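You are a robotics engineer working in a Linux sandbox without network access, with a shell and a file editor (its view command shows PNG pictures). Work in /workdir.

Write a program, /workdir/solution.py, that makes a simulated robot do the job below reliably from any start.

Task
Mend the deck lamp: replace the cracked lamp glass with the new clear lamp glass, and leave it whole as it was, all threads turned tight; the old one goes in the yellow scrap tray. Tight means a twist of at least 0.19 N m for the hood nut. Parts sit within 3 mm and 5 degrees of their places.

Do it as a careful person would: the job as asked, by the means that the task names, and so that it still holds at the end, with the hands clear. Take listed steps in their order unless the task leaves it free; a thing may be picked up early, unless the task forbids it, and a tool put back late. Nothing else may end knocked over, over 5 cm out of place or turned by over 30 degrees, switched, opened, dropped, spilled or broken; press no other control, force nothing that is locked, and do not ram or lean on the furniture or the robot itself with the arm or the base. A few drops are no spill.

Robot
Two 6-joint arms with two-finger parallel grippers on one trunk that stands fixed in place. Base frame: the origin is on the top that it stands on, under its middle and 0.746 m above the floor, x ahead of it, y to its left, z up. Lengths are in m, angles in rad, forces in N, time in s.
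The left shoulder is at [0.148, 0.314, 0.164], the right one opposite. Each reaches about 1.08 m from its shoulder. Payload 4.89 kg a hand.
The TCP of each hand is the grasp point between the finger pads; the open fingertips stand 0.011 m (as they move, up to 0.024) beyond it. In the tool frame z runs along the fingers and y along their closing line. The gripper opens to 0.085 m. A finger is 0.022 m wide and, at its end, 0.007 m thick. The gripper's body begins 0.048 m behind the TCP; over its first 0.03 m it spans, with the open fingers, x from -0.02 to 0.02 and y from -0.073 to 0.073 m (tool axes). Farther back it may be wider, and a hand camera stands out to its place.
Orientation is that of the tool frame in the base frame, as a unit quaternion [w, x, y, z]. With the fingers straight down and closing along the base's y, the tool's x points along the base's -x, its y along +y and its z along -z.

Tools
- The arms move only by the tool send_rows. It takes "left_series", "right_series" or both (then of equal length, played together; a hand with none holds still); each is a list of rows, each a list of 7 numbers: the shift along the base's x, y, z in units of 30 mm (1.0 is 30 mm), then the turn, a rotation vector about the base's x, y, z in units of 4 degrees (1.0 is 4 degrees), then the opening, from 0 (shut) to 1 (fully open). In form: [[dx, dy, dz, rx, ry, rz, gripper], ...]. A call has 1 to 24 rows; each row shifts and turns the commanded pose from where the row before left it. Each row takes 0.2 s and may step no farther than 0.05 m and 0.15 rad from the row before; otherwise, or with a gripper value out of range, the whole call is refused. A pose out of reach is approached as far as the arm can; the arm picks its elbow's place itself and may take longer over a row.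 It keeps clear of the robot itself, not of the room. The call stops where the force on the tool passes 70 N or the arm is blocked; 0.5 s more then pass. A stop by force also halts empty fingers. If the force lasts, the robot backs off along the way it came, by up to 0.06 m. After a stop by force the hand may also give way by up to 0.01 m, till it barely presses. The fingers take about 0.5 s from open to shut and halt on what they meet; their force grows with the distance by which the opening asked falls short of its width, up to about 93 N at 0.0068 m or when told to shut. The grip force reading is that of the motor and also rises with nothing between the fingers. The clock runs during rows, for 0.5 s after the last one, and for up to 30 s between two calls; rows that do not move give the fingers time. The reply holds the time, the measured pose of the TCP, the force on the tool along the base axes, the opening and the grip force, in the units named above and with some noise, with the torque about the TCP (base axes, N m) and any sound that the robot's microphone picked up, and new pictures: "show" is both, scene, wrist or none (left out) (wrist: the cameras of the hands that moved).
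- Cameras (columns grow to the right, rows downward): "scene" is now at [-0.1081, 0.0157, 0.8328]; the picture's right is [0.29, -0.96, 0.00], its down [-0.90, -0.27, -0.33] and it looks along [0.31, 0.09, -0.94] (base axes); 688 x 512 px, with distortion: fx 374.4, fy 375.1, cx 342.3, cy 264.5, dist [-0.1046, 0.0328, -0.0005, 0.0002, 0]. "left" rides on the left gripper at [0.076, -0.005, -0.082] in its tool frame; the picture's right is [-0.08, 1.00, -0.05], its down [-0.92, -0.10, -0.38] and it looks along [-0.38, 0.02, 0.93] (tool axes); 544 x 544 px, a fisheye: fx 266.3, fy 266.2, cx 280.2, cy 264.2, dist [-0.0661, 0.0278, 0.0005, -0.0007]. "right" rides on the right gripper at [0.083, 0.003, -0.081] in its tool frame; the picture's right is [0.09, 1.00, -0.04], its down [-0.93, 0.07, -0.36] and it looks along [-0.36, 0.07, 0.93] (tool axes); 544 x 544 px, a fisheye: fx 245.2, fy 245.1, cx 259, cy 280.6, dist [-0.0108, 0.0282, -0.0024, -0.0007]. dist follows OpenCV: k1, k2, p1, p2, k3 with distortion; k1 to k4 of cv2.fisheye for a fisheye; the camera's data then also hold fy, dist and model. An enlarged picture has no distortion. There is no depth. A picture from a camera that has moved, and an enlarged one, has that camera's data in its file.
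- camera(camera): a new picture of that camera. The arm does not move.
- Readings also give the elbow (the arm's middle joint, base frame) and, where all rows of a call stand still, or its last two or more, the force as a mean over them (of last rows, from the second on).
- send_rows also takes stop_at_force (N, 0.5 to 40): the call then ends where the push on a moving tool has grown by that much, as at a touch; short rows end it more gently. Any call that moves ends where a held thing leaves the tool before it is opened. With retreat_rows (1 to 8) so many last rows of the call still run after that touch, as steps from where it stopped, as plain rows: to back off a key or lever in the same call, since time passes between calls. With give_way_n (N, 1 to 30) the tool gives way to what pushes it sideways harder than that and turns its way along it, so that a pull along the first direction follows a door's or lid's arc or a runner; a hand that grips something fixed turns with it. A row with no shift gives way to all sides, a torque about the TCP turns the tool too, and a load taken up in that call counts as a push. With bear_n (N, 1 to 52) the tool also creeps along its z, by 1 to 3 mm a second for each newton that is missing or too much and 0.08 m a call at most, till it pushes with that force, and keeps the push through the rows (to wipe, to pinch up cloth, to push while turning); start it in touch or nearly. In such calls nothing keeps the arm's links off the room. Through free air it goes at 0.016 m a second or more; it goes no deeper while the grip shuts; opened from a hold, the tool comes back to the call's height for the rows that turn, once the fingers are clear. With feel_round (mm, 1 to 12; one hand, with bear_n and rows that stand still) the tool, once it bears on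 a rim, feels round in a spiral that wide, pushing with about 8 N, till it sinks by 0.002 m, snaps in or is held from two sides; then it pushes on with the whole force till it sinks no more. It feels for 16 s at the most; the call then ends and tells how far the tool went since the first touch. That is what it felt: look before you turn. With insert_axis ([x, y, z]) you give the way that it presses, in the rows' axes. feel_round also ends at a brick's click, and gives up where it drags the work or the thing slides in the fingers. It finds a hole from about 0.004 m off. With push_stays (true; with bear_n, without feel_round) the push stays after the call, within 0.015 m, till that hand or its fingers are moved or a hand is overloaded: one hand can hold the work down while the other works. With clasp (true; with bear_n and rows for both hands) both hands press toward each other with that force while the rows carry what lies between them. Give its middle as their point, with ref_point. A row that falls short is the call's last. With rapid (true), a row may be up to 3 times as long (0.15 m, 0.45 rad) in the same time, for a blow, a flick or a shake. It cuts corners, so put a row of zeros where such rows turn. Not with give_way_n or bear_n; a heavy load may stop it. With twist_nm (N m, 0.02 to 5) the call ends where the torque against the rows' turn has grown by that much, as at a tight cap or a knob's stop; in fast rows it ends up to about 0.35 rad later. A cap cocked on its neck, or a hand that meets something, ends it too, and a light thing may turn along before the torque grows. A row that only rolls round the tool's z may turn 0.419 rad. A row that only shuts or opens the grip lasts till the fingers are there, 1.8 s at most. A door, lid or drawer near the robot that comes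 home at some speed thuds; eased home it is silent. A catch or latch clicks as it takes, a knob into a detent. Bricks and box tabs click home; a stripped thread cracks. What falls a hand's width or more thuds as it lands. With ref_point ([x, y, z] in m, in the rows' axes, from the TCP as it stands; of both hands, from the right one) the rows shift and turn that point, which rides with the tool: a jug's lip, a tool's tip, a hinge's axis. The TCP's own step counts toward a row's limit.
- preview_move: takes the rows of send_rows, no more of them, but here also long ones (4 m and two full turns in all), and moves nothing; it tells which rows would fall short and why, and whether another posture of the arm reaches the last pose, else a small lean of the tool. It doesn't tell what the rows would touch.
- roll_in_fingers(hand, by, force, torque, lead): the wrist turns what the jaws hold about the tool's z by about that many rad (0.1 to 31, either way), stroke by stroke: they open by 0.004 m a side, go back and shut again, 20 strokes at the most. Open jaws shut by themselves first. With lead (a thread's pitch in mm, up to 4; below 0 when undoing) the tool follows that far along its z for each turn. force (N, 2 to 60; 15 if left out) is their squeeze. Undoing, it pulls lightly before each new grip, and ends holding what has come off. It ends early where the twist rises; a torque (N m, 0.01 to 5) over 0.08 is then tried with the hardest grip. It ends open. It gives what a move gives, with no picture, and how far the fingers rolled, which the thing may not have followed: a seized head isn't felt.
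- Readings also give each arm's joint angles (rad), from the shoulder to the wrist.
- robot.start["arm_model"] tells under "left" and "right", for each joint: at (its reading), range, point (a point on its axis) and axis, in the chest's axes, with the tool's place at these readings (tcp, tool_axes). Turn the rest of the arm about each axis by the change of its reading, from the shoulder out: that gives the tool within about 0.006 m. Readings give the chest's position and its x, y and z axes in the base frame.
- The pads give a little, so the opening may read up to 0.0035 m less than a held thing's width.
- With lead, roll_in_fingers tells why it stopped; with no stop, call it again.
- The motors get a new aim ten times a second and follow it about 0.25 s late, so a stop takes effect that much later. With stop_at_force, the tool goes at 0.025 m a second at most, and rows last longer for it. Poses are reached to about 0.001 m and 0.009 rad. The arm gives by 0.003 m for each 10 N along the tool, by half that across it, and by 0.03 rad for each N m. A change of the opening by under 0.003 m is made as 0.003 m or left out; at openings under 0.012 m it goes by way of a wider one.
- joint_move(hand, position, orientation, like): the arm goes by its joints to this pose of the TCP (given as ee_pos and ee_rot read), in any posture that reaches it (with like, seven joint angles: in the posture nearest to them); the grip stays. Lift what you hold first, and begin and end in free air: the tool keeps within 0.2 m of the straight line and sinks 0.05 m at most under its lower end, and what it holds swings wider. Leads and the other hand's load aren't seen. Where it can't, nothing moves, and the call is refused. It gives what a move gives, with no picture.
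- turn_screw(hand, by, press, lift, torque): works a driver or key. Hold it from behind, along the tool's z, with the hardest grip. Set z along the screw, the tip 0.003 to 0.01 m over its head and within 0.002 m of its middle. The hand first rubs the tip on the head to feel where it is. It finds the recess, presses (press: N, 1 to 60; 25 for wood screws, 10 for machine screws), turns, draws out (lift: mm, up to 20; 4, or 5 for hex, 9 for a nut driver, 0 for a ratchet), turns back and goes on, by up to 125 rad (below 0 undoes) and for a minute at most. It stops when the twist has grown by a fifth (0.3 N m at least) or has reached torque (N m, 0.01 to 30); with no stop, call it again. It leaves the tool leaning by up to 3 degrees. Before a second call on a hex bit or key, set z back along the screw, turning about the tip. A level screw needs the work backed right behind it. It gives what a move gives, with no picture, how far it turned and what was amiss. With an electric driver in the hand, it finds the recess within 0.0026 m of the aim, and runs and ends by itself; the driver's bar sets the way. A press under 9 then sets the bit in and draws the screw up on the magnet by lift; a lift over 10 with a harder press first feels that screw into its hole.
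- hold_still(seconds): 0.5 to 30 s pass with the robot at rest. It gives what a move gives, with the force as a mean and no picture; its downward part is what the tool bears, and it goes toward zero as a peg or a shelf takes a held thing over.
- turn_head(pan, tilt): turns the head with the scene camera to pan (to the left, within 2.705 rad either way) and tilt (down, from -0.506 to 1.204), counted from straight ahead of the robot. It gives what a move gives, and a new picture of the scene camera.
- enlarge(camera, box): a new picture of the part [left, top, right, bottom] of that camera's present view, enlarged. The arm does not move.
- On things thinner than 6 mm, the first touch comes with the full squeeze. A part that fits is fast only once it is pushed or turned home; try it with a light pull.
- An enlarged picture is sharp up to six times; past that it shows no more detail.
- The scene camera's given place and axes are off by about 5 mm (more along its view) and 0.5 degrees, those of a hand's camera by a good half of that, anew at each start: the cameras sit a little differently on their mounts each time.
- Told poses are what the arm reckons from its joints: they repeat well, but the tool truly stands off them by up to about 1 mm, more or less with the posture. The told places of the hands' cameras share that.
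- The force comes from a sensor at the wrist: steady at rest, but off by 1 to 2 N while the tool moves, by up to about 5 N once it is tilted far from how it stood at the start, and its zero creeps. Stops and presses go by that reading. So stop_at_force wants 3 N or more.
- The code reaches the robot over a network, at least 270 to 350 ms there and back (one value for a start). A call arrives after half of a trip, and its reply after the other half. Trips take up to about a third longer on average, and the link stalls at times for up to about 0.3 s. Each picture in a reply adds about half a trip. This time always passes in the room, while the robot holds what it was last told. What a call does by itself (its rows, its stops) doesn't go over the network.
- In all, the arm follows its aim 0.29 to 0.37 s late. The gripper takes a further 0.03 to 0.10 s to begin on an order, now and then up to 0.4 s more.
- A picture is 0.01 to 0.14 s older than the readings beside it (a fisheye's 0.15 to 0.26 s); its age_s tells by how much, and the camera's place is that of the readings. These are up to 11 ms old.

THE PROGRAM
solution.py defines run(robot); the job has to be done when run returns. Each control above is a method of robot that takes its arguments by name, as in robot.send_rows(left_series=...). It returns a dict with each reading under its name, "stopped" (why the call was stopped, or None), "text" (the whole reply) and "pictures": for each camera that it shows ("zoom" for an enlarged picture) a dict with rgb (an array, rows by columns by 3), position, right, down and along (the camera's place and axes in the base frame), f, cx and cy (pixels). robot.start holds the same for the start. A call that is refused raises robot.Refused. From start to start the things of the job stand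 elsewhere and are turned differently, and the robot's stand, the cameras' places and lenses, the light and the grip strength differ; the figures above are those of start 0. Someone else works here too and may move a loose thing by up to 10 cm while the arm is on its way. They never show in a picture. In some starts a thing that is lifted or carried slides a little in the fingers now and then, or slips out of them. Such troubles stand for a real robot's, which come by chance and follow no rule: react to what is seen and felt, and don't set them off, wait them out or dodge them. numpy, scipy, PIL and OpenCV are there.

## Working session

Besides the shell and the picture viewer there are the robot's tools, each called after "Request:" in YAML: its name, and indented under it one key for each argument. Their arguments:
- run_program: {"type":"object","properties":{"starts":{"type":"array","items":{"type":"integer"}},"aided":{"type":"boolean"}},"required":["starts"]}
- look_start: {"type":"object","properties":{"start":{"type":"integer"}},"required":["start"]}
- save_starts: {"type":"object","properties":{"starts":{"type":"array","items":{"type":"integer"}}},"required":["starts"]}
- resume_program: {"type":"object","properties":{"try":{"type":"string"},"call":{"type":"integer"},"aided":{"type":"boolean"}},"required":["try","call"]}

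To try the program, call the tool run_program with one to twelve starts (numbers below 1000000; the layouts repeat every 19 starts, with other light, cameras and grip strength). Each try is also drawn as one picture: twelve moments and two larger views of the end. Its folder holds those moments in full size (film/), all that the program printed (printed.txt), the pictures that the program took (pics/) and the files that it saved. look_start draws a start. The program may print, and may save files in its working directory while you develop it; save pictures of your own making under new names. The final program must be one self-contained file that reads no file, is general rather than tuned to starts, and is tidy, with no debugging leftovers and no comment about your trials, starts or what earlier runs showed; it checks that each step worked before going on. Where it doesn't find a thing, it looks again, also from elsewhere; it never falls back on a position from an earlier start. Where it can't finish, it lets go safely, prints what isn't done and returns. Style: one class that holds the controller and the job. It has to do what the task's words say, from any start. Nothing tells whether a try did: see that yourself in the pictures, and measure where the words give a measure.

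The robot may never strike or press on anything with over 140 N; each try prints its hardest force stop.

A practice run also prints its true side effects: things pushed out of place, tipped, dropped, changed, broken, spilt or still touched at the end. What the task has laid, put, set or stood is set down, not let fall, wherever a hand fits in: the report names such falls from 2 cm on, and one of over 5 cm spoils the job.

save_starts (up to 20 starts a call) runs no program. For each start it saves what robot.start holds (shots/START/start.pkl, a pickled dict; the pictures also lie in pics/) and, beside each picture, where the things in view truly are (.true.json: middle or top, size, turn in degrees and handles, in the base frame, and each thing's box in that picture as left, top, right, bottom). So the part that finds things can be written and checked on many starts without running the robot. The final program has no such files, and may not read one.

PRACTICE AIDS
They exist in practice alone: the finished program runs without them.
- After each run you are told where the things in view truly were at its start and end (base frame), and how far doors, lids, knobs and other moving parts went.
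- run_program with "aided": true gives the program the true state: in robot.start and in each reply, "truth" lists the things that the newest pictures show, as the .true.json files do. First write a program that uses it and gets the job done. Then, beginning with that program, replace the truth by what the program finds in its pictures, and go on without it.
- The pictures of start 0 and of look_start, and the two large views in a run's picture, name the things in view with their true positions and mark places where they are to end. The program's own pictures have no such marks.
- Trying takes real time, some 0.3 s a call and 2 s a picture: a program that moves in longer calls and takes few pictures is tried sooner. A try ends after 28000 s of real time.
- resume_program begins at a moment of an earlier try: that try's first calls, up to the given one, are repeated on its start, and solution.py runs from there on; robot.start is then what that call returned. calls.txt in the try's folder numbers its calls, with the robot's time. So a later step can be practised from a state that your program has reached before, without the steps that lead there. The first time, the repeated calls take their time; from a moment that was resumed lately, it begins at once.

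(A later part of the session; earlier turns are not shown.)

```bash
cd /workdir/dev && wc -l src/*.py && cat src/00_head.py src/02_parts.py src/05_init.py
```

```text
   54 src/00_head.py
  131 src/01_shapes.py
   33 src/02_parts.py
   67 src/05_init.py
  230 src/10_arm.py
  195 src/20_eye.py
  391 src/30_hand.py
  191 src/40_job.py
 1292 total
"""Mends the deck lamp: nuts and hood off, cracked glass to the tray, clear glass in, hood and nuts on."""
from contextlib import suppress
from functools import partial

import cv2
import numpy as np
from scipy import ndimage
from scipy.optimize import least_squares
from scipy.sparse.csgraph import dijkstra
from scipy.spatial.distance import cdist
from scipy.spatial.transform import Rotation

TIGHT = .4           # N m on a nut, well above the 0.19 that is asked for
HOLD_FORCE = 28.0    # N with which the left hand presses the lamp on the table
LEANS = {"cracked glass": [.26], "clear glass": [0, -.13]}    # rad: they keep the wrist off the nearer shoulder
UP = np.array([0.0, 0.0, 1.0])
DEG = np.pi / 180
SIDE = {"left": -1.0, "right": 1.0}
AXES = ("right", "down", "along")
REST = {"left": np.array([-2.3, .12, .77, 0, np.pi / 2, 0]), "right": np.array([0, .2, .62, 0, np.pi / 2, 0])}
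CELL = .004
GRID = np.stack(np.meshgrid(np.arange(-.2, .8, CELL), np.arange(-.8, .8, CELL), 0, indexing="ij"), -1)[:, :, 0]
MAST = np.vstack([np.c_[np.linspace([-.015, 0, .1], [-.155, 0, .8], 28), np.full(28, .027)],
                  np.c_[np.linspace([-.12, 0, .085], [.04, 0, .085], 6), np.full(6, .038)],
                  [[-.13, 0, .87, .09]]])


def unit(v):
    return v / np.linalg.norm(v, axis=-1, keepdims=True)


def dot(a, b):
    return (a * b).sum(-1)


def level(angle):
    """The level unit vector at this angle from the base's x."""
    return np.stack([np.cos(angle), np.sin(angle), np.zeros_like(angle)], -1)


def spin(vector):
    return Rotation.from_rotvec(vector).as_matrix()


def down(yaw, lean=0.0):
    """Tool axes with the fingers down, turned by yaw and leaning about the closing line."""
    return spin(yaw * UP) @ np.diag([-1.0, 1.0, -1.0]) @ spin([0, lean, 0])


def tips(width):
    """How far the fingertips stand beyond the TCP at this opening."""
    return np.sqrt(.0575 ** 2 - (width / 2 - .0055) ** 2) - .033


# Outlines and measures of the things in mm, at size 1. Nuts, posts and glasses count from their top,
# the hood from the top of its arms, the lamp and the leaflet from the table.
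POST_Y, POST_Z, PITCH = 62.5, 157.0, .001
NUT = circle(13.2, 0) + front(14, -.85, 20) + front(14, -14.5) + circle(4.15, 0, 16) + front(3.63, -.52, 8, far=1)
POST = circle(2.16, 0, 20) + front(3.25, -1.8, 8, far=1) + flanks(3.25, -12, -3)
COLLAR = circle(8, -21.2, 24) + front(8, -27, 8)
GLASS = circle(30.2, 0) + circle(26.9, 0) + flanks(30.2, -80, -10, 8) + front(30.2, -86)
HOOD = circle(42, 0, 36) + circle(11.8, 50.6, 20) + front(19.4, 43.3, 10)
NUTTED_HOOD = HOOD + moved(circle(13.6, 15, 24), y=POST_Y) + moved(circle(13.6, 15, 24), y=-POST_Y)
TANK = front(81, 5) + circle(81, 32) + moved(circle(9.45, 54.6, 16), x=57.5)
OPEN_LAMP = TANK + circle(35.5, 59.5) + circle(32.4, 59.5, 20)
LEAFLET = edge((-92, -200, 0), (-92, 200, 0), 30) + edge((48, -200, 253), (48, 200, 253), 20)
for end in (-1, 1):
    HOOD += moved(circle(4.35, 0, 10), y=POST_Y * end) + edge((-12, 75.4 * end, 0), (12, 75.4 * end, 0))
    HOOD += edge((13.8, 45 * end, 0), (13.8, 74 * end, 0)) + edge((-13.8, 45 * end, 0), (-13.8, 74 * end, 0))
    LEAFLET += edge((-92, 200 * end, 0), (48, 200 * end, 253), 25)
    OPEN_LAMP += moved((POST + COLLAR)[::2], y=POST_Y * end, z=POST_Z)
HOODED_LAMP = TANK + moved(HOOD, z=143)
WHOLE_LAMP = TANK + moved(NUTTED_HOOD, z=143)

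# seat: height on the lamp; foot: height on the table; width and depth: where the fingertips take it;
# free: the lift that frees it from the lamp; pillars (y, radius, top) and balls (y, z, radius): its bulk.
KINDS = {
    "nut": dict(shape=NUT, seat=158, foot=15, top=0, width=28, depth=-11.5, free=16,
                pillars=[(0, 15, 0)], balls=[(0, -7, 15)]),
    "hood": dict(shape=HOOD, seat=143, foot=14, top=51, width=39, depth=24, free=23,
                 pillars=[(0, 42, 11), (0, 20, 51), (-60, 20, 0), (60, 20, 0)],
                 balls=[(0, 22, 42), (-60, 6, 20), (60, 6, 20)]),
    "glass": dict(shape=GLASS, seat=136, foot=86, top=0, width=60.4, depth=-28, free=14,
                  pillars=[(0, 31, 0)], balls=[(0, -22, 34), (0, -43, 34), (0, -62, 34)])}
NUTS = ("right nut", "left nut")


class LampJob:
    def __init__(self, robot):
        self.robot, self.now = robot, robot.start
        self.random = np.random.default_rng(0)
        self.width = {hand: self.now[hand + "_gripper_width"] for hand in SIDE}
        self.squeeze = {hand: 0.0 for hand in SIDE}
        self.load = {hand: [] for hand in SIDE}
        self.aim = {hand: self.pose(hand) for hand in SIDE}
        self.first_pose = self.pose()
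        self.lenses = dict(robot.start["pictures"])
        self.mount = {"scene": np.zeros(6), "right": np.zeros(6)}
        self.table, self.size = 0.0, 1.0
        self.leaflet = np.array([[-1, 0, 0, -2.0]])
        self.walls = np.array([[-1, 0, 0, -2.0], [0, -1, 0, -.72], [0, 1, 0, -.72]])
        self.posts = None           # the tips of the lamp's right and left post
        self.tray = None            # the tray's outline
        self.bare = None            # the cells of GRID that show the table
        self.fitted = {*NUTS, "hood", "cracked glass"}
        self.loose = {}             # poses of the parts that are not on the lamp
        self.held = None            # the part in the right hand: name, place and axes in the tool frame
        self.unloaded = None        # the left hand's force reading from before it pressed on the lamp

    # ---------------------------------------------------------------- what is where

    def measure(self, name, key):
        return np.array(KINDS[name.split()[-1]][key]) * self.size / 1000

    def shape(self, name):
        return NUTTED_HOOD if name == "hood" and self.fitted >= set(NUTS) else KINDS[name.split()[-1]]["shape"]

    def lamp(self):
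        dx, dy, _ = self.posts[1] - self.posts[0]
        return np.array([*self.posts.mean(0)[:2], self.table, np.arctan2(-dx, dy), 0, 0, self.size])

    def set_lamp(self, pose):
        self.posts = pose[:3] + np.array([(0, -POST_Y, POST_Z), (0, POST_Y, POST_Z)]) @ frame(pose).T * pose[6] / 1000

    def seat(self, name):
        """The pose of a part when it is home on the lamp."""
        pose = self.lamp()
        pose[2] += self.measure(name, "seat")
        if name in NUTS:
            pose[:2] = self.posts[NUTS.index(name), :2]
        return pose

    def place(self, name):
        return self.seat(name) if name in self.fitted else self.loose[name]

    def pillars(self, name, pose):
        return [(*(pose[:3] + y * level(pose[3] + np.pi / 2))[:2], r, pose[2] + top)
                for y, r, top in self.measure(name, "pillars")]

    def things(self):
        """What stands on the table, as upright pillars (x, y, radius, top)."""
        things, s = {"mast": [(0, 0, .055, .03)]}, self.size
        if self.posts is not None:
            lamp = self.lamp()
            things["tank"] = [(*lamp[:2], .081 * s, self.table + .047 * s)]
            things["fittings"] = [(*(lamp[:3] + .0575 * s * level(lamp[3]))[:2], .01, self.table + .055 * s),
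                                  (*lamp[:2], .018, self.table + .09 * s)]
            things["posts"] = [(x, y, .008, z) for x, y, z in self.posts]
            things.update({name: self.pillars(name, self.place(name)) for name in (*sorted(self.fitted), *self.loose)})
        if self.tray is not None:
            centre, radius = cv2.minEnclosingCircle(self.tray)
            things["tray"] = [(*centre, radius, self.table + .033)]
        return things
```

```bash
cd /workdir/dev && cat src/01_shapes.py src/10_arm.py
```

```text
def circle(r, z, count=40):
    """Outline points of a level circle, in mm: x, y, z, radius, angle, share of the near side, slope, facing."""
    return [(0, 0, z, r, a, 0, 0, 1) for a in np.linspace(0, 2 * np.pi, count, endpoint=False)]


def front(r, z, count=16, far=0):
    """The half of a level circle that is turned to the camera, or away from it."""
    return [(0, 0, z, r, np.pi * far, share, 0, 1) for share in np.linspace(-.9, .9, count)]


def flanks(r, low, high, count=6):
    """The two sides of an upright cylinder, as the camera sees them."""
    return [(0, 0, z, r, 0, side, np.pi / 2, 1) for z in np.linspace(low, high, count) for side in (-1, 1)]


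def edge(a, b, count=8):
    dx, dy, dz = np.subtract(b, a)
    direction = (np.arctan2(dy, dx) - np.pi / 2, 0, np.arctan2(dz, np.hypot(dx, dy)))
    return [(*point, 0, *direction, 0) for point in np.linspace(a, b, count)]


def moved(shape, x=0.0, y=0.0, z=0.0):
    return [(q[0] + x, q[1] + y, q[2] + z, *q[3:]) for q in shape]


def project(picture, points):
    c = (points - picture["position"]) @ np.array([picture["right"], picture["down"], picture["along"]]).T
    off = np.hypot(c[..., 0], c[..., 1]) + 1e-9
    k = picture.get("dist", np.zeros(5))
    if picture.get("model") == "fisheye":
        t = np.arctan2(off, c[..., 2])
    else:
        t, k = np.minimum(off / np.maximum(c[..., 2], 1e-3), 20), [k[0], k[1], k[4], 0]
    gain = t * np.polyval([*k[::-1], 1], t * t) / off
    return np.stack([picture["f"] * c[..., 0] * gain + picture["cx"],
                     picture.get("fy", picture["f"]) * c[..., 1] * gain + picture["cy"]], -1)


def sample(image, pixels):
    return cv2.remap(image, pixels.astype(np.float32), None, cv2.INTER_LINEAR)


def edges(picture):
    """Thin edges, each as the cosine and sine of twice its direction."""
    if "edges" not in picture:
        smooth = cv2.GaussianBlur(picture["rgb"].astype(np.float32), (0, 0), .7 if "model" in picture else 1.4)
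        dx, dy = cv2.Scharr(smooth, -1, 1, 0), cv2.Scharr(smooth, -1, 0, 1)
        tensor = ((dx + 1j * dy) ** 2).sum(-1)
        slope = np.sqrt(tensor)
        noise = max(np.median(np.abs(slope)), 12.0)
        thin = cv2.Canny(slope.real.astype(np.int16), slope.imag.astype(np.int16), 2 * noise, 3.5 * noise, L2gradient=True)
        field = (thin > 0) * tensor / (np.abs(tensor) + (3 * noise) ** 2)
        picture["edges"] = np.dstack([field.real, field.imag]).astype(np.float32)
    return picture["edges"]


def frame(pose):
    """The axes of a pose (x, y, z, yaw, tilt about x, tilt about y, size)."""
    return Rotation.from_euler("ZXY", pose[..., 3:6]).as_matrix()


def outline(shape, poses, eye):
    """Points and tangents of a shape at these poses, seen from an eye."""
    x, y, z, r, angle, share, slope, facing = np.array(shape).T
    axes = frame(poses)
    size = poses[:, 6:] / 1000
    seen = np.einsum("ni,nij->nj", eye - poses[:, :3], axes) / size
    dx, dy = seen[:, :1] - x, seen[:, 1:2] - y
    angle = angle + facing * np.arctan2(dy, dx) + share * np.arccos(np.minimum(r / np.hypot(dx, dy), .7))
    cos, sin = np.cos(angle), np.sin(angle)
    points = np.stack([x + r * cos, y + r * sin, z + 0 * cos], -1) * size[..., None]
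    tangents = np.stack([-sin * np.cos(slope), cos * np.cos(slope), np.sin(slope) + 0 * cos], -1)
    return poses[:, None, :3] + points @ axes.transpose(0, 2, 1), tangents @ axes.transpose(0, 2, 1)


def support(picture, shape, poses, blur):
    """For each pose, the share of the shape's outline that lies on edges of the picture."""
    field, shares = cv2.GaussianBlur(edges(picture), (0, 0), blur) * (2.4 * blur), []
    for some in np.array_split(poses, len(poses) // 500 + 1):
        points, tangents = outline(shape, some, picture["position"])
        pixels = project(picture, points)
        u, v = np.moveaxis(unit(project(picture, points + 2e-4 * tangents) - pixels + 1e-9), -1, 0)
        cos, sin = np.moveaxis(sample(field, pixels), -1, 0)
        shares.append(np.clip(cos * (v * v - u * u) - 2 * sin * u * v, -.3, 1.1).mean(1))
    return np.concatenate(shares)


def match(picture, shape, guess, span, random, count=3000):
    """The pose within a span of the guess at which the shape fits the picture best, and how well it fits."""
    guess, span = np.asarray(guess, float), np.asarray(span, float)
    pixels = project(picture, outline(shape, guess + np.eye(8, 7, -1) * 1e-3, picture["position"])[0])
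    per_pixel = 1e-3 / (np.linalg.norm(pixels[1:] - pixels[0], axis=-1).mean(1) + 1e-6)
    blur = 1.5
    while np.prod(np.maximum(span / per_pixel / blur, 1)) > count:
        blur *= 1.1
    poses = np.vstack([guess, guess + random.uniform(-1, 1, (count, 7)) * span])
    while True:
        score = support(picture, shape, poses, max(blur, 1.3))
        poses = poses[np.argsort(-score)]
        if blur < .3:
            return poses[:5].mean(0), score.max()
        if blur > 1.3:
            cells = np.floor(poses[:, :4] / per_pixel[:4] / blur / 2)
            poses = poses[np.sort(np.unique(cells, axis=0, return_index=True)[1])[:50]]
        else:
            poses = poses[:16]
        steps = random.normal(size=(12 * len(poses), 7)) * np.minimum(.8 * blur * per_pixel, span / 2)
        poses = np.clip(np.vstack([poses, np.repeat(poses, 12, 0) + steps]), guess - span, guess + span)
        blur *= .78


def coloured(picture, z, hue, spread, saturation):
    """The cells of GRID, at a height, that show a colour once the picture is balanced on the green top."""
    points = GRID + z * UP
    pixels = project(picture, points)
    pixels[unit(points - picture["position"]) @ picture["along"] < .55] = -9
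    rgb = sample(cv2.GaussianBlur(picture["rgb"].astype(np.float32), (0, 0), .8), pixels)
    lit = rgb[(rgb.min(-1) > 35) & (np.linalg.norm(GRID - [.25, 0, 0], axis=-1) < .45)]
    greenness = lit[:, 1] / lit[:, [0, 2]].max(1)
    top = np.median(lit[greenness >= np.percentile(greenness, 70)], axis=0)
    h, s, v = np.moveaxis(cv2.cvtColor(rgb / top * np.float32([.4, .49, .38]), cv2.COLOR_RGB2HSV), -1, 0)
    return (np.abs((h - hue + 180) % 360 - 180) < spread) & (s > saturation) & (v > .1)


def blobs(mask):
    """The connected patches of a mask as points of GRID, the largest first."""
    labels = ndimage.label(mask)[0]
    sizes = np.bincount(labels.ravel())[1:]
    return [GRID[labels == i + 1] for i in np.argsort(-sizes)[:12]]


    # ---------------------------------------------------------------- arm geometry

    @staticmethod
    def posture(hand, p, R):
        """Tool poses as (heading, wrist reach, wrist height, wrist pitch, wrist bend, roll)."""
        side, z = SIDE[hand], R[..., 2]
        w = p - .242 * z - [.06, -.42 * side, .164]
        with np.errstate(invalid="ignore"):
            heading = np.arctan2(w[..., 1], w[..., 0]) - side * np.arcsin(.134 / np.hypot(w[..., 0], w[..., 1]))
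        u, n = level(heading), side * level(heading + np.pi / 2)
        pitch = np.arctan2(-dot(z, u), -z[..., 2])
        a = np.cos(pitch)[..., None] * u - np.sin(pitch)[..., None] * UP
        w = w - .1 * a
        roll = side * np.arctan2(dot(R[..., 0], np.cross(a, z)), -dot(R[..., 0], a))
        return np.stack([heading, dot(w, u), w[..., 2], pitch, np.arccos(np.clip(dot(z, n), -1, 1)), roll], -1)

    @staticmethod
    def links(hand, postures):
        """The tool's pose, whether the joints allow it, and the arm's links as rods."""
        side = SIDE[hand]
        heading, reach, height, pitch, bend, roll = (postures[..., i, None] for i in range(6))
        u, n = level(heading[..., 0]), side * level(heading[..., 0] + np.pi / 2)
        with np.errstate(invalid="ignore"):
            fold = np.arccos((reach ** 2 + height ** 2 - .425 ** 2 - .392 ** 2) / (2 * .425 * .392))
        lean = np.arctan2(reach, height) - np.arctan2(.392 * np.sin(fold), .425 + .392 * np.cos(fold))
        shoulder = np.array([.06, -.42 * side, .164]) + 0 * u
        elbow = shoulder + .007 * n + .425 * (np.sin(lean) * u + np.cos(lean) * UP)
        wrist = shoulder + .007 * n + reach * u + height * UP
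        a = np.cos(pitch) * u - np.sin(pitch) * UP
        flange = wrist + .127 * n + .1 * a
        z = np.cos(bend) * n - np.sin(bend) * (np.sin(pitch) * u + np.cos(pitch) * UP)
        x = np.sin(side * roll) * np.cross(a, z) - np.cos(roll) * a
        joints = np.concatenate([heading, lean, fold, lean + fold - pitch, bend, roll], -1)
        allowed = ((joints > [-2.9, -1.6, .3, -1.1, .4, -3.0]) & (joints < [2.9, 1.9, 2.76, 4.7, 2.72, 3.0])).all(-1)
        allowed &= np.hypot(reach, np.maximum(height + .08, 0))[..., 0] > .167
        rods = [(shoulder - .1 * UP, shoulder + .02 * UP, (.09, .065, .065), 3), (shoulder + .05 * n, shoulder + .13 * n, .06, 3),
                (shoulder + .13 * n, elbow + .13 * n, .087, 10), (elbow + .013 * n, elbow + .133 * n, .058, 3),
                (elbow, wrist + .04 * (wrist - elbow), .055, 10), (wrist - .01 * n, wrist + .12 * n, .042, 4),
                (flange - .11 * a, flange - .04 * a, .042, 2), (flange - .02 * z, flange + .135 * z, .042, 5)]
        return flange + .242 * z, np.stack([x, np.cross(z, x), z], -1), allowed, rods

    def balls(self, hand, postures, width=None, load=None):
        """The arm, the hand and its load as balls: centres, radii and whether the joints allow it."""
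        p, R, allowed, rods = self.links(hand, postures)
        half = (self.width[hand] if width is None else width) / 2
        end = tips(2 * half)
        tool = [(0, 0, -.07, .032), (.081, 0, -.104, .03), (.05, 0, -.12, .025), (-.045, 0, -.09, .02), (-.045, 0, -.12, .02)]
        for y, z, r in ((.05, -.072, .027), (half / 2 + .035, -.048, .021), (half + .015, -.026, .018),
                        (half + .003, end - .027, .013), (half + .001, end - .009, .012)):
            tool += [(0, y, z, r), (0, -y, z, r)]
        tool = np.array(tool + list(self.load[hand] if load is None else load))
        centres = [np.linspace(a, b, count, axis=-2) for a, b, _, count in rods]
        centres.append(p[..., None, :] + np.einsum("...ij,kj->...ki", R, tool[:, :3]))
        radii = [np.full(count, r) for _, _, r, count in rods] + [tool[:, 3]]
        return np.concatenate(centres, -2), np.concatenate(radii), allowed

    def gaps(self, hand, postures, width=None, load=None, skip=(), other=None):
        """Distances [posture, ball, obstacle]; the obstacles end with the pillars of the known things."""
        centres, radii, allowed = self.balls(hand, postures, width, load)
        flat = centres.reshape(-1, 3)
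        if other is None:
            mate = "left" if hand == "right" else "right"
            other = np.column_stack(self.balls(mate, self.stance(mate))[:2])
        own = np.ones(centres.shape[:2])
        for first, near in ((29, slice(0, 16)), (40, slice(0, 30))):
            apart = np.linalg.norm(centres[:, first:, None] - centres[:, None, near], axis=-1) - radii[near]
            own[:, first:] = apart.min(-1)
        pillars = np.array([q for name, group in self.things().items() if name not in skip for q in group])
        beside, above = cdist(flat[:, :2], pillars[:, :2]) - pillars[:, 2], flat[:, 2:] - pillars[:, 3]
        found = np.column_stack([
            own.ravel(), (cdist(flat, other[:, :3]) - other[:, 3]).min(1), (cdist(flat, MAST[:, :3]) - MAST[:, 3]).min(1),
            (flat @ self.leaflet[:, :3].T - self.leaflet[:, 3]).max(1), flat @ self.walls[:, :3].T - self.walls[:, 3],
            flat[:, 2] - self.table,
            np.hypot(np.maximum(beside, 0), np.maximum(above, 0)) + np.minimum(np.maximum(beside, above), 0)])
        found = found.reshape(*centres.shape[:2], -1) - radii[:, None]
        found[:, :3] = 1
        found[~allowed] = -1
        return found

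    def room(self, hand, poses, **options):
        """The least clearance at each of these tool poses, with the table left out."""
        postures = self.posture(hand, np.array([p for p, _ in poses]), np.array([R for _, R in poses]))
        found = self.gaps(hand, postures, **options)
        found[:, 51:, 4 + len(self.walls)] = 1
        return found.min((1, 2))

    def between(self, hand, a, b, step):
        """Postures from a to b, such that nothing on the arm moves much more than a step at a time."""
        centres = self.balls(hand, np.linspace(a, b, 6))[0]
        longest = 5 * np.nan_to_num(np.linalg.norm(np.diff(centres, axis=0), axis=-1)).max()
        return np.linspace(a, b, int(longest / step) + 2)

    def route(self, hand, goal, margin=.018):
        """A short and low chain of postures to the goal that keeps clear of everything, or None."""
        ends = np.array([self.stance(hand), goal])
        at_ends = self.gaps(hand, ends)
        if at_ends[1].min() < -.02:
            return None
        need = np.minimum(at_ends.min(0), margin) - .003
        upright = np.abs(ends[:, 3:5] - [0, np.pi / 2]).max() < .4
        scatter = np.array([.25, .08, .08, 0, 0, .3] if upright else [.35, .08, .1, .4, .3, .4])
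        nodes = np.vstack([ends + [0, 0, rise, 0, 0, 0] for rise in (0, .02, .04, .07, .1, .14, .19, .25)])
        for count in (40, 120, 240):
            extra = ends[0] + self.random.uniform(-.1, 1.1, (count, 1)) * (ends[1] - ends[0])
            extra += self.random.normal(size=(count, 6)) * scatter + [0, 0, .05, 0, 0, 0]
            nodes = np.vstack([nodes, extra])
            nodes = nodes[(self.gaps(hand, nodes) >= need).all((1, 2))]
            p = self.links(hand, nodes)[0]
            cost = cdist(p, p) + .08 * cdist(nodes[:, [0, 3, 4, 5]], nodes[:, [0, 3, 4, 5]]) + .04
            if self.load[hand]:
                cost *= 1 + 4 * (p[:, None, 2] + p[None, :, 2])
            clear = set()
            for _ in range(400):
                before = dijkstra(cost, indices=1, return_predecessors=True)[1]
                if before[0] < 0:
                    break
                chain = [0]
                while chain[-1] != 1:
                    chain.append(before[chain[-1]])
                for i, j in zip(chain, chain[1:]):
                    if (i, j) not in clear and (self.gaps(hand, self.between(hand, nodes[i], nodes[j], .018)) < need).any():
                        cost[i, j] = cost[j, i] = 0
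                        break
                    clear.add((i, j))
                else:
                    return nodes[chain]
        return None

    # ---------------------------------------------------------------- motion

    def call(self, name, **arguments):
        reply = getattr(self.robot, name)(**arguments)
        if "right_ee_pos" in reply:
            self.now = reply
        return reply

    def pose(self, hand="right"):
        w, x, y, z = self.now[hand + "_ee_rot"]
        return np.array(self.now[hand + "_ee_pos"]), Rotation.from_quat([x, y, z, w]).as_matrix()

    def stance(self, hand):
        return self.posture(hand, *self.pose(hand))

    def force(self, hand="right"):
        return np.array(self.now.get(hand + "_mean force", self.now[hand + "_force"]))

    def row(self, hand="right", shift=(0, 0, 0), turn=(0, 0, 0), width=None):
        """One row, from a shift in m, a turn in rad and the opening in m that is to be kept from then on."""
        if width is not None:
            self.width[hand] = float(np.clip(width, 0, .085))
        asked = self.width[hand] - self.squeeze[hand]
        return [*(float(v) / .03 for v in shift), *(float(v) / DEG / 4 for v in turn), float(np.clip(asked / .085, 0, 1))]

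    def send(self, hand, rows, **options):
        """Plays rows and keeps track of the commanded pose; returns why they were stopped or fell short, if so."""
        for i in range(0, len(rows), 24):
            reply = self.call("send_rows", **{hand + "_series": rows[i:i + 24]}, show="none", **options)
            if reply["stopped"] or "out of reach" in reply["text"]:
                self.aim[hand] = self.pose(hand)
                return reply["stopped"] or "out of reach"
            for row in np.array(rows[i:i + 24]):
                p, R = self.aim[hand]
                self.aim[hand] = p + .03 * row[:3], spin(4 * DEG * row[3:6]) @ R
        return ""

    def anchor(self, hand):
        """After a move in free air, the commanded pose lies within the arm's precision of the measured one."""
        (p, R), (here, axes) = self.aim[hand], self.pose(hand)
        turn = Rotation.from_matrix(axes.T @ R).as_rotvec()
        self.aim[hand] = here + axes @ np.clip((p - here) @ axes, -.0006, .0006), axes @ spin(np.clip(turn, -.006, .006))

    def shift(self, hand, by, turn=(0, 0, 0), step=.025, rest=0, **options):
        """A straight move by a shift and a turn."""
        by, turn = np.asarray(by, float), np.asarray(turn, float)
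        count = int(max(np.linalg.norm(by) / step, np.linalg.norm(turn) / .12)) + 1
        return self.send(hand, [self.row(hand, by / count, turn / count)] * count + [self.row(hand)] * rest, **options)

    def line(self, hand, p, R=None, **options):
        """A straight move to a pose in free air."""
        here, axes = self.aim[hand]
        turn = np.zeros(3) if R is None else Rotation.from_matrix(R @ axes.T).as_rotvec()
        stopped = self.shift(hand, p - here, turn, **options)
        self.anchor(hand)
        return stopped

    def rows_along(self, hand, chain):
        rows = []
        for a, b in zip(chain, chain[1:]):
            postures = self.between(hand, a, b, .03 if self.load[hand] else .045)
            postures = np.linspace(a, b, max(len(postures), int(np.abs(b - a)[[0, 3, 4, 5]].max() / .12) + 2))
            p, R = self.links(hand, postures)[:2]
            turns = Rotation.from_matrix(R[1:] @ R[:-1].transpose(0, 2, 1)).as_rotvec()
            for by, turn in zip(np.diff(p, axis=0), turns):
                parts = int(max(np.linalg.norm(by) / .049, np.linalg.norm(turn) / .148)) + 1
                rows += [self.row(hand, by / parts, turn / parts)] * parts
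            rows.append(self.row(hand))
        return rows[:-1]

    def travel(self, hand, p, R, needed=True):
        """Goes to a pose by a clear route; returns whether it got there with what it held."""
        for _ in range(3):
            goal = self.posture(hand, p, R)
            chain = self.route(hand, goal)
            if chain is None:
                chain = self.route(hand, goal, .008)
            if chain is None:
                break
            chain[0] = self.posture(hand, *self.aim[hand])
            stopped = self.send(hand, self.rows_along(hand, chain))
            self.anchor(hand)
            if self.load[hand] and not self.holding():
                return False
            here, axes = self.pose(hand)
            if not stopped and np.linalg.norm(here - p) < .004 and np.abs(axes - R).max() < .03:
                return True
        if needed:
            raise RuntimeError(f"there is no clear way for the {hand} arm")
        return False

    def rest(self, hand):
        """Takes an arm up and out of the scene camera's way; returns whether it still holds what it held."""
        return np.abs(self.stance(hand) - REST[hand]).max() < .03 or self.travel(hand, *self.links(hand, REST[hand])[:2])

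    def open(self, width, hand="right"):
        self.squeeze[hand], self.load[hand] = 0.0, []
        self.send(hand, [self.row(hand, width=width)])

    def holding(self):
        return abs(self.now["right_gripper_width"] - self.width["right"]) < .006 and self.now["right_grasp_force"] > 5
```

```bash
cd /workdir/dev && cat src/20_eye.py src/40_job.py
```

```text
    # ---------------------------------------------------------------- seeing

    def corrected(self, picture, camera):
        """The picture with what is known of the error in its camera's mounting taken out."""
        axes = np.array([picture[key] for key in AXES])
        return dict(picture, position=picture["position"] + self.mount[camera][:3] @ axes,
                    **dict(zip(AXES, spin(self.mount[camera][3:]) @ axes)))

    def picture(self, camera):
        return self.corrected(self.call("camera", camera=camera)["pictures"][camera], camera)

    def lens(self, camera):
        """The data of a camera where it is now."""
        lens = self.corrected(self.lenses[camera], camera)
        if camera == "right":
            (p, R), (first_p, first_R) = self.pose(), self.first_pose
            lens["position"] = p + R @ first_R.T @ (lens["position"] - first_p)
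            lens.update({key: R @ first_R.T @ lens[key] for key in AXES})
        return lens

    def find(self, shape, guess, span, camera="right", least=.42, count=3000, hidden=()):
        """Enlarges the view around a guess; returns the shape's pose there, or None."""
        lens, span = self.lens(camera), np.pad(span, (0, 7 - len(span)))
        corners = guess + span * [(x, y, z, 0, 0, 0, 1) for x in (-1, 1) for y in (-1, 1) for z in (-1, 1)]
        whole = np.array(lens["rgb"].shape[1::-1])
        pixels = np.clip(project(lens, outline(shape, corners, lens["position"])[0]).reshape(-1, 2), 0, whole)
        half = np.clip(np.ptp(pixels, axis=0).max() / 2 + 3, whole[1] / 12, whole[1] / 3)
        middle = np.clip((pixels.min(0) + pixels.max(0)) / 2, half, whole - half)
        box = [int(v) for v in (*(middle - half), *(middle + half))]
        picture = self.corrected(self.call("enlarge", camera=camera, box=box)["pictures"]["zoom"], camera)
        for name in hidden:
            covered = project(picture, outline(self.shape(name), self.place(name)[None], picture["position"])[0][0])
            cv2.fillConvexPoly(edges(picture), cv2.convexHull(covered.astype(np.int32)), 0)
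        pose, fit = match(picture, shape, guess, span, self.random, count)
        return pose if fit >= least else None

    def lamp_shape(self):
        return WHOLE_LAMP if self.fitted >= set(NUTS) else HOODED_LAMP if "hood" in self.fitted else OPEN_LAMP

    def spot_lamp(self):
        """Finds the lamp among the red things that the scene camera shows; returns its rough pose."""
        for pan in (None, 0.0, .6, -.6):
            if pan is not None:
                self.lenses["scene"] = self.call("turn_head", pan=pan, tilt=1.2)["pictures"]["scene"]
            red = ndimage.binary_closing(coloured(self.picture("scene"), self.table + .05, 4, 20, .5), iterations=2)
            for patch in blobs(red)[:3]:
                guess = np.array([*patch.mean(0)[:2], self.table, 0, 0, 0, .94])
                pose = self.find(self.lamp_shape(), guess, [.025, .025, 0, np.pi / 2, 0, 0, .12], "scene", .35, 30000)
                if pose is not None:
                    return pose
        raise RuntimeError("the lamp is not to be seen")

    def spot_leaflet(self, picture):
        """Fences off the leaflet and all that lies behind it."""
        pose, fit = match(picture, LEAFLET, [.45, 0, self.table, 0, 0, 0, 1.05], [.2, .4, 0, .6, 0, 0, .13], self.random, 60000)
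        if fit < .4:
            self.leaflet = np.array([[0, 0, 1, .3], [-1, 0, 0, -self.lamp()[0] - .16], [0, -1, 0, .25]])
            return
        normals = unit(np.array([(0, 1, 0), (0, -1, 0), (-253, 0, 140), (1, 0, 0), (0, 0, 1.0)]))
        offsets = dot(normals, np.array([(0, 200, 0), (0, -200, 0), (-92, 0, 0), (92, 0, 0), (0, 0, 253)]))
        normals = normals @ frame(pose).T
        self.leaflet = np.column_stack([normals, normals @ pose[:3] + offsets * pose[6] / 1000 + .005])
        self.walls[0, 3] = -pose[0] - .11

    def spot_tray(self, picture):
        """Takes the tray's outline from a picture; returns whether it shows the tray."""
        yellow = ndimage.binary_opening(coloured(picture, self.table + .025, 44, 14, .42), iterations=3)
        for patch in blobs(yellow):
            hull = cv2.convexHull(patch[:, :2].astype(np.float32))
            sides = cv2.minAreaRect(hull * 1000)[1]
            if min(sides) > 80 and max(sides) < 240:
                self.tray = hull
                return True
        return False

    def scan(self, name, around, reach, camera="scene"):
        """Looks for a part that stands on the table within reach of a point; returns whether it is there."""
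        guess = np.array([*around[:2], self.table + self.measure(name, "foot"), around[3], 0, 0, self.size])
        twins = [other for other in (*self.fitted, *self.loose) if other != name and self.shape(other) is self.shape(name)]
        turn = np.pi / 2 if name == "hood" else 0
        rough = self.find(self.shape(name), guess, [reach, reach, 0, turn], camera, .2, 30000, twins)
        pose = None if rough is None else self.find(self.shape(name), rough, [.01, .01, 0, turn / 10], camera)
        if pose is not None:
            self.loose[name] = pose
        return pose is not None

    def search(self, name, around):
        """Looks for a part with the arms out of the way, then with the hand's camera from several sides."""
        self.fitted.discard(name)
        self.loose.pop(name, None)
        self.rest("right")
        if self.scan(name, around, .13):
            return
        self.let_lamp_go()
        for dx, dy in ((0, .15), (.15, .3), (.15, 0), (0, -.15), (.2, -.3), (0, 0)):
            if self.scan(name, around + [dx, dy, 0, 0, 0, 0, 0], .15):
                return
        for dx, dy, yaw in ((0, .1, 90), (-.05, 0, 170), (.1, 0, 20), (0, .25, 90)):
            view = np.array([around[0] + dx, around[1] + dy, .25]), down(yaw * DEG)
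            if self.room("right", [view])[0] > .015:
                self.travel("right", *view)
                if self.scan(name, [*self.lens("right")["position"], around[3]], .15, "right"):
                    return
        raise RuntimeError(f"the {name} is not to be seen")

    def sight_lamp(self, ends=()):
        """Takes the lamp's place, and that of these bare posts, from the hand's camera; returns whether it is there."""
        pose = self.find(self.lamp_shape(), self.lamp(), [.012, .012, 0, .15], least=.3)
        if pose is not None:
            self.set_lamp(pose)
        reach, missed = .01 if pose is None else .004, not ends
        for end in ends:
            tip = self.find(POST, np.array([*self.posts[end], *self.lamp()[3:]]), [reach, reach], least=.5)
            if tip is None:
                missed = True
            else:
                self.posts[end] = tip[:3]
        return pose is not None or not missed

    def sight_lamp_again(self):
        """Finds a lamp that is no longer where it was."""
        self.rest("right")
        self.let_lamp_go()
        self.set_lamp(np.array([*self.spot_lamp()[:6], self.size]))

    def sight_held(self):
        """Sees how the held part sits in the fingers; returns whether it is still there."""
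        name, offset, axes = self.held
        p, R = self.pose()
        guess = np.array([*(p + R @ offset), *Rotation.from_matrix(R @ axes).as_euler("ZXY"), self.size])
        for wide in (1, 2.5):
            span = np.array([.004, .004, .011, .03 * (name == "hood"), .03, .1]) * wide
            pose = self.find(self.shape(name), guess, span, count=int(12000 * wide))
            if pose is not None:
                self.held = name, R.T @ (pose[:3] - p), R.T @ frame(pose)
                return True
        return False

    # ---------------------------------------------------------------- calibration

    def view_nuts(self):
        """Looks at the nuts from several sides: (end, camera's place, camera's axes, nut in the camera's frame at size 1)."""
        sights, span = [], [.02, .02, .02]
        for along, rise, yaw, ends in ((0, .075, 90, [0]), (0, .035, 48, [0]), (0, .035, 132, [0]), (0, .03, 90, [0]),
                                       (.5, .075, 90, [0, 1]), (.5, .075, 170, [0, 1])):
            views = [(self.posts[0] + share * (self.posts[1] - self.posts[0]) + rise * UP, down(self.lamp()[3] + yaw * DEG))
                     for share in along - np.array([0, .15, .3, .45])]
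            clear = self.room("right", views, skip=("posts", *self.fitted)) > .022
            if not clear.any() or not self.travel("right", *views[clear.argmax()], needed=False):
                continue
            for end in ends:
                pose = self.find(NUT, self.seat(NUTS[end]), span, least=.5, count=6000)
                if pose is None:
                    continue
                lens = self.lens("right")
                axes = np.array([lens[key] for key in AXES])
                if not sights:
                    error, span = pose[:3] - self.seat(NUTS[end])[:3], [.012, .012, .008]
                    self.posts, self.table = self.posts + error, self.table + error[2]
                sights.append((end, lens["position"], axes, axes @ (pose[:3] - lens["position"]) / self.size))
            if not sights:
                break
        return sights

    def calibrate(self):
        """Finds the hand camera's true mounting, the lamp's size and the posts' places; returns whether all agrees."""
        sights = self.view_nuts()
        if len(sights) < 5 or len({sight[0] for sight in sights}) < 2:
            return False
        ends, eyes, axes, seen = (np.array(column) for column in zip(*sights))

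        def errors(x):
            tops = np.column_stack([x[6:10].reshape(2, 2), [x[10], x[10]]])
            miss = np.einsum("nij,nj->ni", axes, tops[ends] - eyes) - x[:3] - x[11] * seen @ spin(x[3:6])
            miss -= .7 * unit(seen) * dot(miss, unit(seen))[:, None]
            apart = np.linalg.norm(tops[1] - tops[0]) - 2 * POST_Y * x[11] / 1000
            return np.r_[miss.ravel(), apart, x[:3] @ axes[0] @ UP, .02 * x[3:6]] * 1000

        fit = least_squares(errors, np.r_[np.zeros(6), self.posts[:, :2].ravel(), self.posts[0, 2], self.size],
                            loss="soft_l1", f_scale=.2)
        if np.abs(fit.fun).max() > 1.5:
            return False
        self.size, top = fit.x[11], fit.x[10]
        self.table = top - self.measure("nut", "seat")
        self.posts = np.column_stack([fit.x[6:10].reshape(2, 2), np.full(2, self.table + POST_Z * self.size / 1000)])
        self.open(.014)
        self.travel("right", self.seat(NUTS[0])[:3] + (tips(.014) + .012) * UP, down(self.lamp()[3] + np.pi / 2))
        touched = self.shift("right", -.024 * UP, step=.0012, stop_at_force=3)
        error = (self.pose()[0][2] - tips(.014) + .0005 - top) * UP
        self.shift("right", .02 * UP)
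        if touched:
            self.mount["right"] += fit.x[:6] + np.r_[axes[0] @ error, 0, 0, 0]
            self.posts, self.table = self.posts + error, self.table + error[2]
        return bool(touched)

    # ---------------------------------------------------------------- the job

    @staticmethod
    def perch(heading):
        """The left arm stretched upward at this heading."""
        return np.array([heading, np.interp(heading, [-1, 0, 1.2, 2.3], [.12, .2, .2, 0]), *REST["left"][2:]])

    def raise_arms(self):
        for hand, goal in (("left", self.perch(self.stance("left")[0])), ("right", REST["right"])):
            chain = np.array([self.stance(hand)] * 3 + [goal])
            chain[1, 2] = max(chain[1, 2], .48)
            chain[2, 1:3] = goal[1:3]
            if self.send(hand, self.rows_along(hand, chain)):
                raise RuntimeError(f"the {hand} arm is blocked")
            self.anchor(hand)

    def sweep_room(self, heading=REST["left"][0], skip=()):
        """The least clearance from what the raised left arm draws nearer to in turning to this heading."""
        gaps = self.gaps("left", np.linspace(self.stance("left"), self.perch(heading), 80), skip=skip).min(1)
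        return gaps.min(0)[gaps.min(0) < gaps[0] - .0005].min(initial=1)

    def swing_left(self, margin):
        """Turns the raised left arm to its rest, or else from the lamp the other way; returns whether it is at rest."""
        others = np.arange(2.3, self.stance("left")[0], -.05) if "clear glass" in self.loose else []
        for heading in (REST["left"][0], *others):
            if self.sweep_room(heading) > margin:
                self.send("left", self.rows_along("left", [self.posture("left", *self.aim["left"]), self.perch(heading)]))
                self.anchor("left")
                break
        return np.abs(self.stance("left") - REST["left"]).max() < .03

    def scan_for_glass(self):
        return any(self.scan("clear glass", self.lamp() + [dx, dy, 0, 0, 0, 0, 0], .13) for dx, dy in ((0, .15), (.1, .25)))

    def survey_lamp(self):
        self.open(.05)
        for _ in range(3):
            rough = self.spot_lamp()
            self.size = rough[6]
            self.set_lamp(rough)
            scene = self.picture("scene")
            self.spot_leaflet(scene)
            self.spot_tray(scene)
            self.scan_for_glass()
            self.swing_left(.014)
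            done = self.calibrate()
            self.open(.05)
            self.rest("right")
            if done:
                seen = self.find(WHOLE_LAMP, self.lamp(), [.025, .025], "scene", .3)
                if seen is not None:
                    self.mount["scene"][:3] += np.array([scene[key] for key in AXES]) @ (self.lamp() - seen)[:3]
                return
        raise RuntimeError("the nuts are not to be seen clearly")

    def make_way(self):
        """Swings the left arm round, after moving what its shoulder would meet."""
        for _ in range(4):
            self.rest("right")
            self.scan_for_glass()
            if self.swing_left(.003):
                return
            self.map_table()
            if self.sweep_room(skip=["clear glass"]) > .003:
                self.bring("clear glass", self.lay_down)
            else:
                self.shift_lamp()
        raise RuntimeError("the left arm has no room to swing round")

    def shift_lamp(self):
        """Sets the lamp down a little farther from the left shoulder."""
        posts, choices = self.posts, []
        others = np.array([q for key, group in self.things().items() if key in ("mast", "tray", "clear glass") for q in group])
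        for far in (.008, .014, .02, .026):
            for angle in np.radians(range(-120, 1, 15)):
                self.posts = posts + far * level(angle)
                beside = (np.linalg.norm(others[:, :2] - self.lamp()[:2], axis=1) - others[:, 2]).min() - .081 * self.size
                worth = min(self.sweep_room(skip=["clear glass"]), .012) + min(beside, .006)
                worth += .007 * self.turning_room(NUTS[0], self.lamp()[3] + np.radians(range(42, 139, 6))).mean()
                choices.append((worth - .15 * far, far, angle))
        self.posts = posts
        _, far, angle = max(choices)
        pose = self.surround("hood")
        self.send("right", [self.close("hood", .007)])
        self.shift("right", .007 * UP, step=.002)
        self.shift("right", far * level(angle), step=.005, stop_at_force=8)
        self.shift("right", -.011 * UP, step=.0015, stop_at_force=8)
        moved_by = (self.pose()[0] - pose[:3]) * [1, 1, 0]
        self.open(self.measure("hood", "width") + .014)
        self.line("right", self.hover_point("hood", pose) + moved_by, step=.012)
        self.posts = posts + moved_by
        if not self.sight_lamp():
            raise RuntimeError("the lamp is not where it was set down")

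    def map_table(self):
        for pan in (None, 0.0, -.5, .5):
            if pan is not None:
                self.lenses["scene"] = self.call("turn_head", pan=pan, tilt=1.2)["pictures"]["scene"]
            scene = self.picture("scene")
            self.bare = ndimage.binary_closing(coloured(scene, self.table, 110, 45, .1))
            if self.spot_tray(scene):
                return scene
        raise RuntimeError("the tray is not to be seen")

    def survey_table(self):
        self.rest("right")
        self.spot_leaflet(self.map_table())
        self.search("clear glass", self.lamp() + [0, .15, 0, 0, 0, 0, 0])

    def remove(self, name):
        self.bring(name, self.lay_down, self.unscrew if name in NUTS else None)

    def check_scrap(self):
        for _ in range(3):
            self.rest("right")
            self.let_lamp_go()
            self.map_table()
            self.search("cracked glass", self.loose["cracked glass"])
            if self.in_tray(self.loose["cracked glass"]) > .025:
                return
            self.remove("cracked glass")
        raise RuntimeError("the cracked glass does not stay in the tray")

    def fit(self, name):
        """Puts the glass or the hood on the lamp and sees that it sits right."""
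        for _ in range(3):
            self.bring(name, self.put_on)
            pose = self.find(self.shape(name), self.seat(name), [.006, .006, .008, .05 * (name == "hood"), .06, .06], count=10000)
            if pose is None:
                self.search(name, self.seat(name))
            elif (np.abs(pose - self.seat(name)) < [.0025, .0025, .002, .06, .04, .04, 1]).all():
                return
        raise RuntimeError(f"the {name} does not sit right")

    def fasten(self, name):
        self.hold_lamp()
        self.bring(name, self.put_on)
        self.screw_down(name)

    def try_nut(self, name):
        """Feels that a nut is still tight."""
        if not self.tighten(name, self.surround(name), 1):
            self.screw_down(name)

    def withdraw(self):
        self.rest("right")
        self.let_lamp_go()

    def steps(self):
        return [("raise the arms", self.raise_arms),
                ("find the lamp", self.survey_lamp),
                ("swing the left arm aside", self.make_way),
                ("find the tray and the clear glass", self.survey_table),
                *((f"take off the {name}", partial(self.remove, name)) for name in (*NUTS, "hood", "cracked glass")),
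                ("see the cracked glass in the tray", self.check_scrap),
                *((f"put on the {name}", partial(self.fit, name)) for name in ("clear glass", "hood")),
                *((f"screw on the {name}", partial(self.fasten, name)) for name in NUTS),
                (f"try the {NUTS[0]} once more", partial(self.try_nut, NUTS[0])),
                ("take the hands away", self.withdraw)]

    def let_go(self):
        """Sets down what the right hand holds and lifts both hands clear."""
        def empty_hand():
            if self.held and not self.lay_down(self.held[0]):
                self.release()

        def lift_hand():
            if self.held:
                self.shift("right", (self.table - self.pose()[0][2]) * UP, step=.004, stop_at_force=4)
            self.open(self.width["right"] + .008)
            self.shift("right", .06 * UP, step=.005, stop_at_force=8)

        for action in (empty_hand, lift_hand, partial(self.let_lamp_go, rest=False)):
            with suppress(RuntimeError, self.robot.Refused):
                action()

    def run(self):
        steps = self.steps()
        for i, (_, step) in enumerate(steps):
            try:
                step()
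            except (RuntimeError, self.robot.Refused) as trouble:
                self.let_go()
                print(f"Stopped: {trouble}. Not done: {'; '.join(title for title, _ in steps[i:])}.")
                return
        print("The lamp is mended and the cracked glass is in the tray.")


def run(robot):
    LampJob(robot).run()
```

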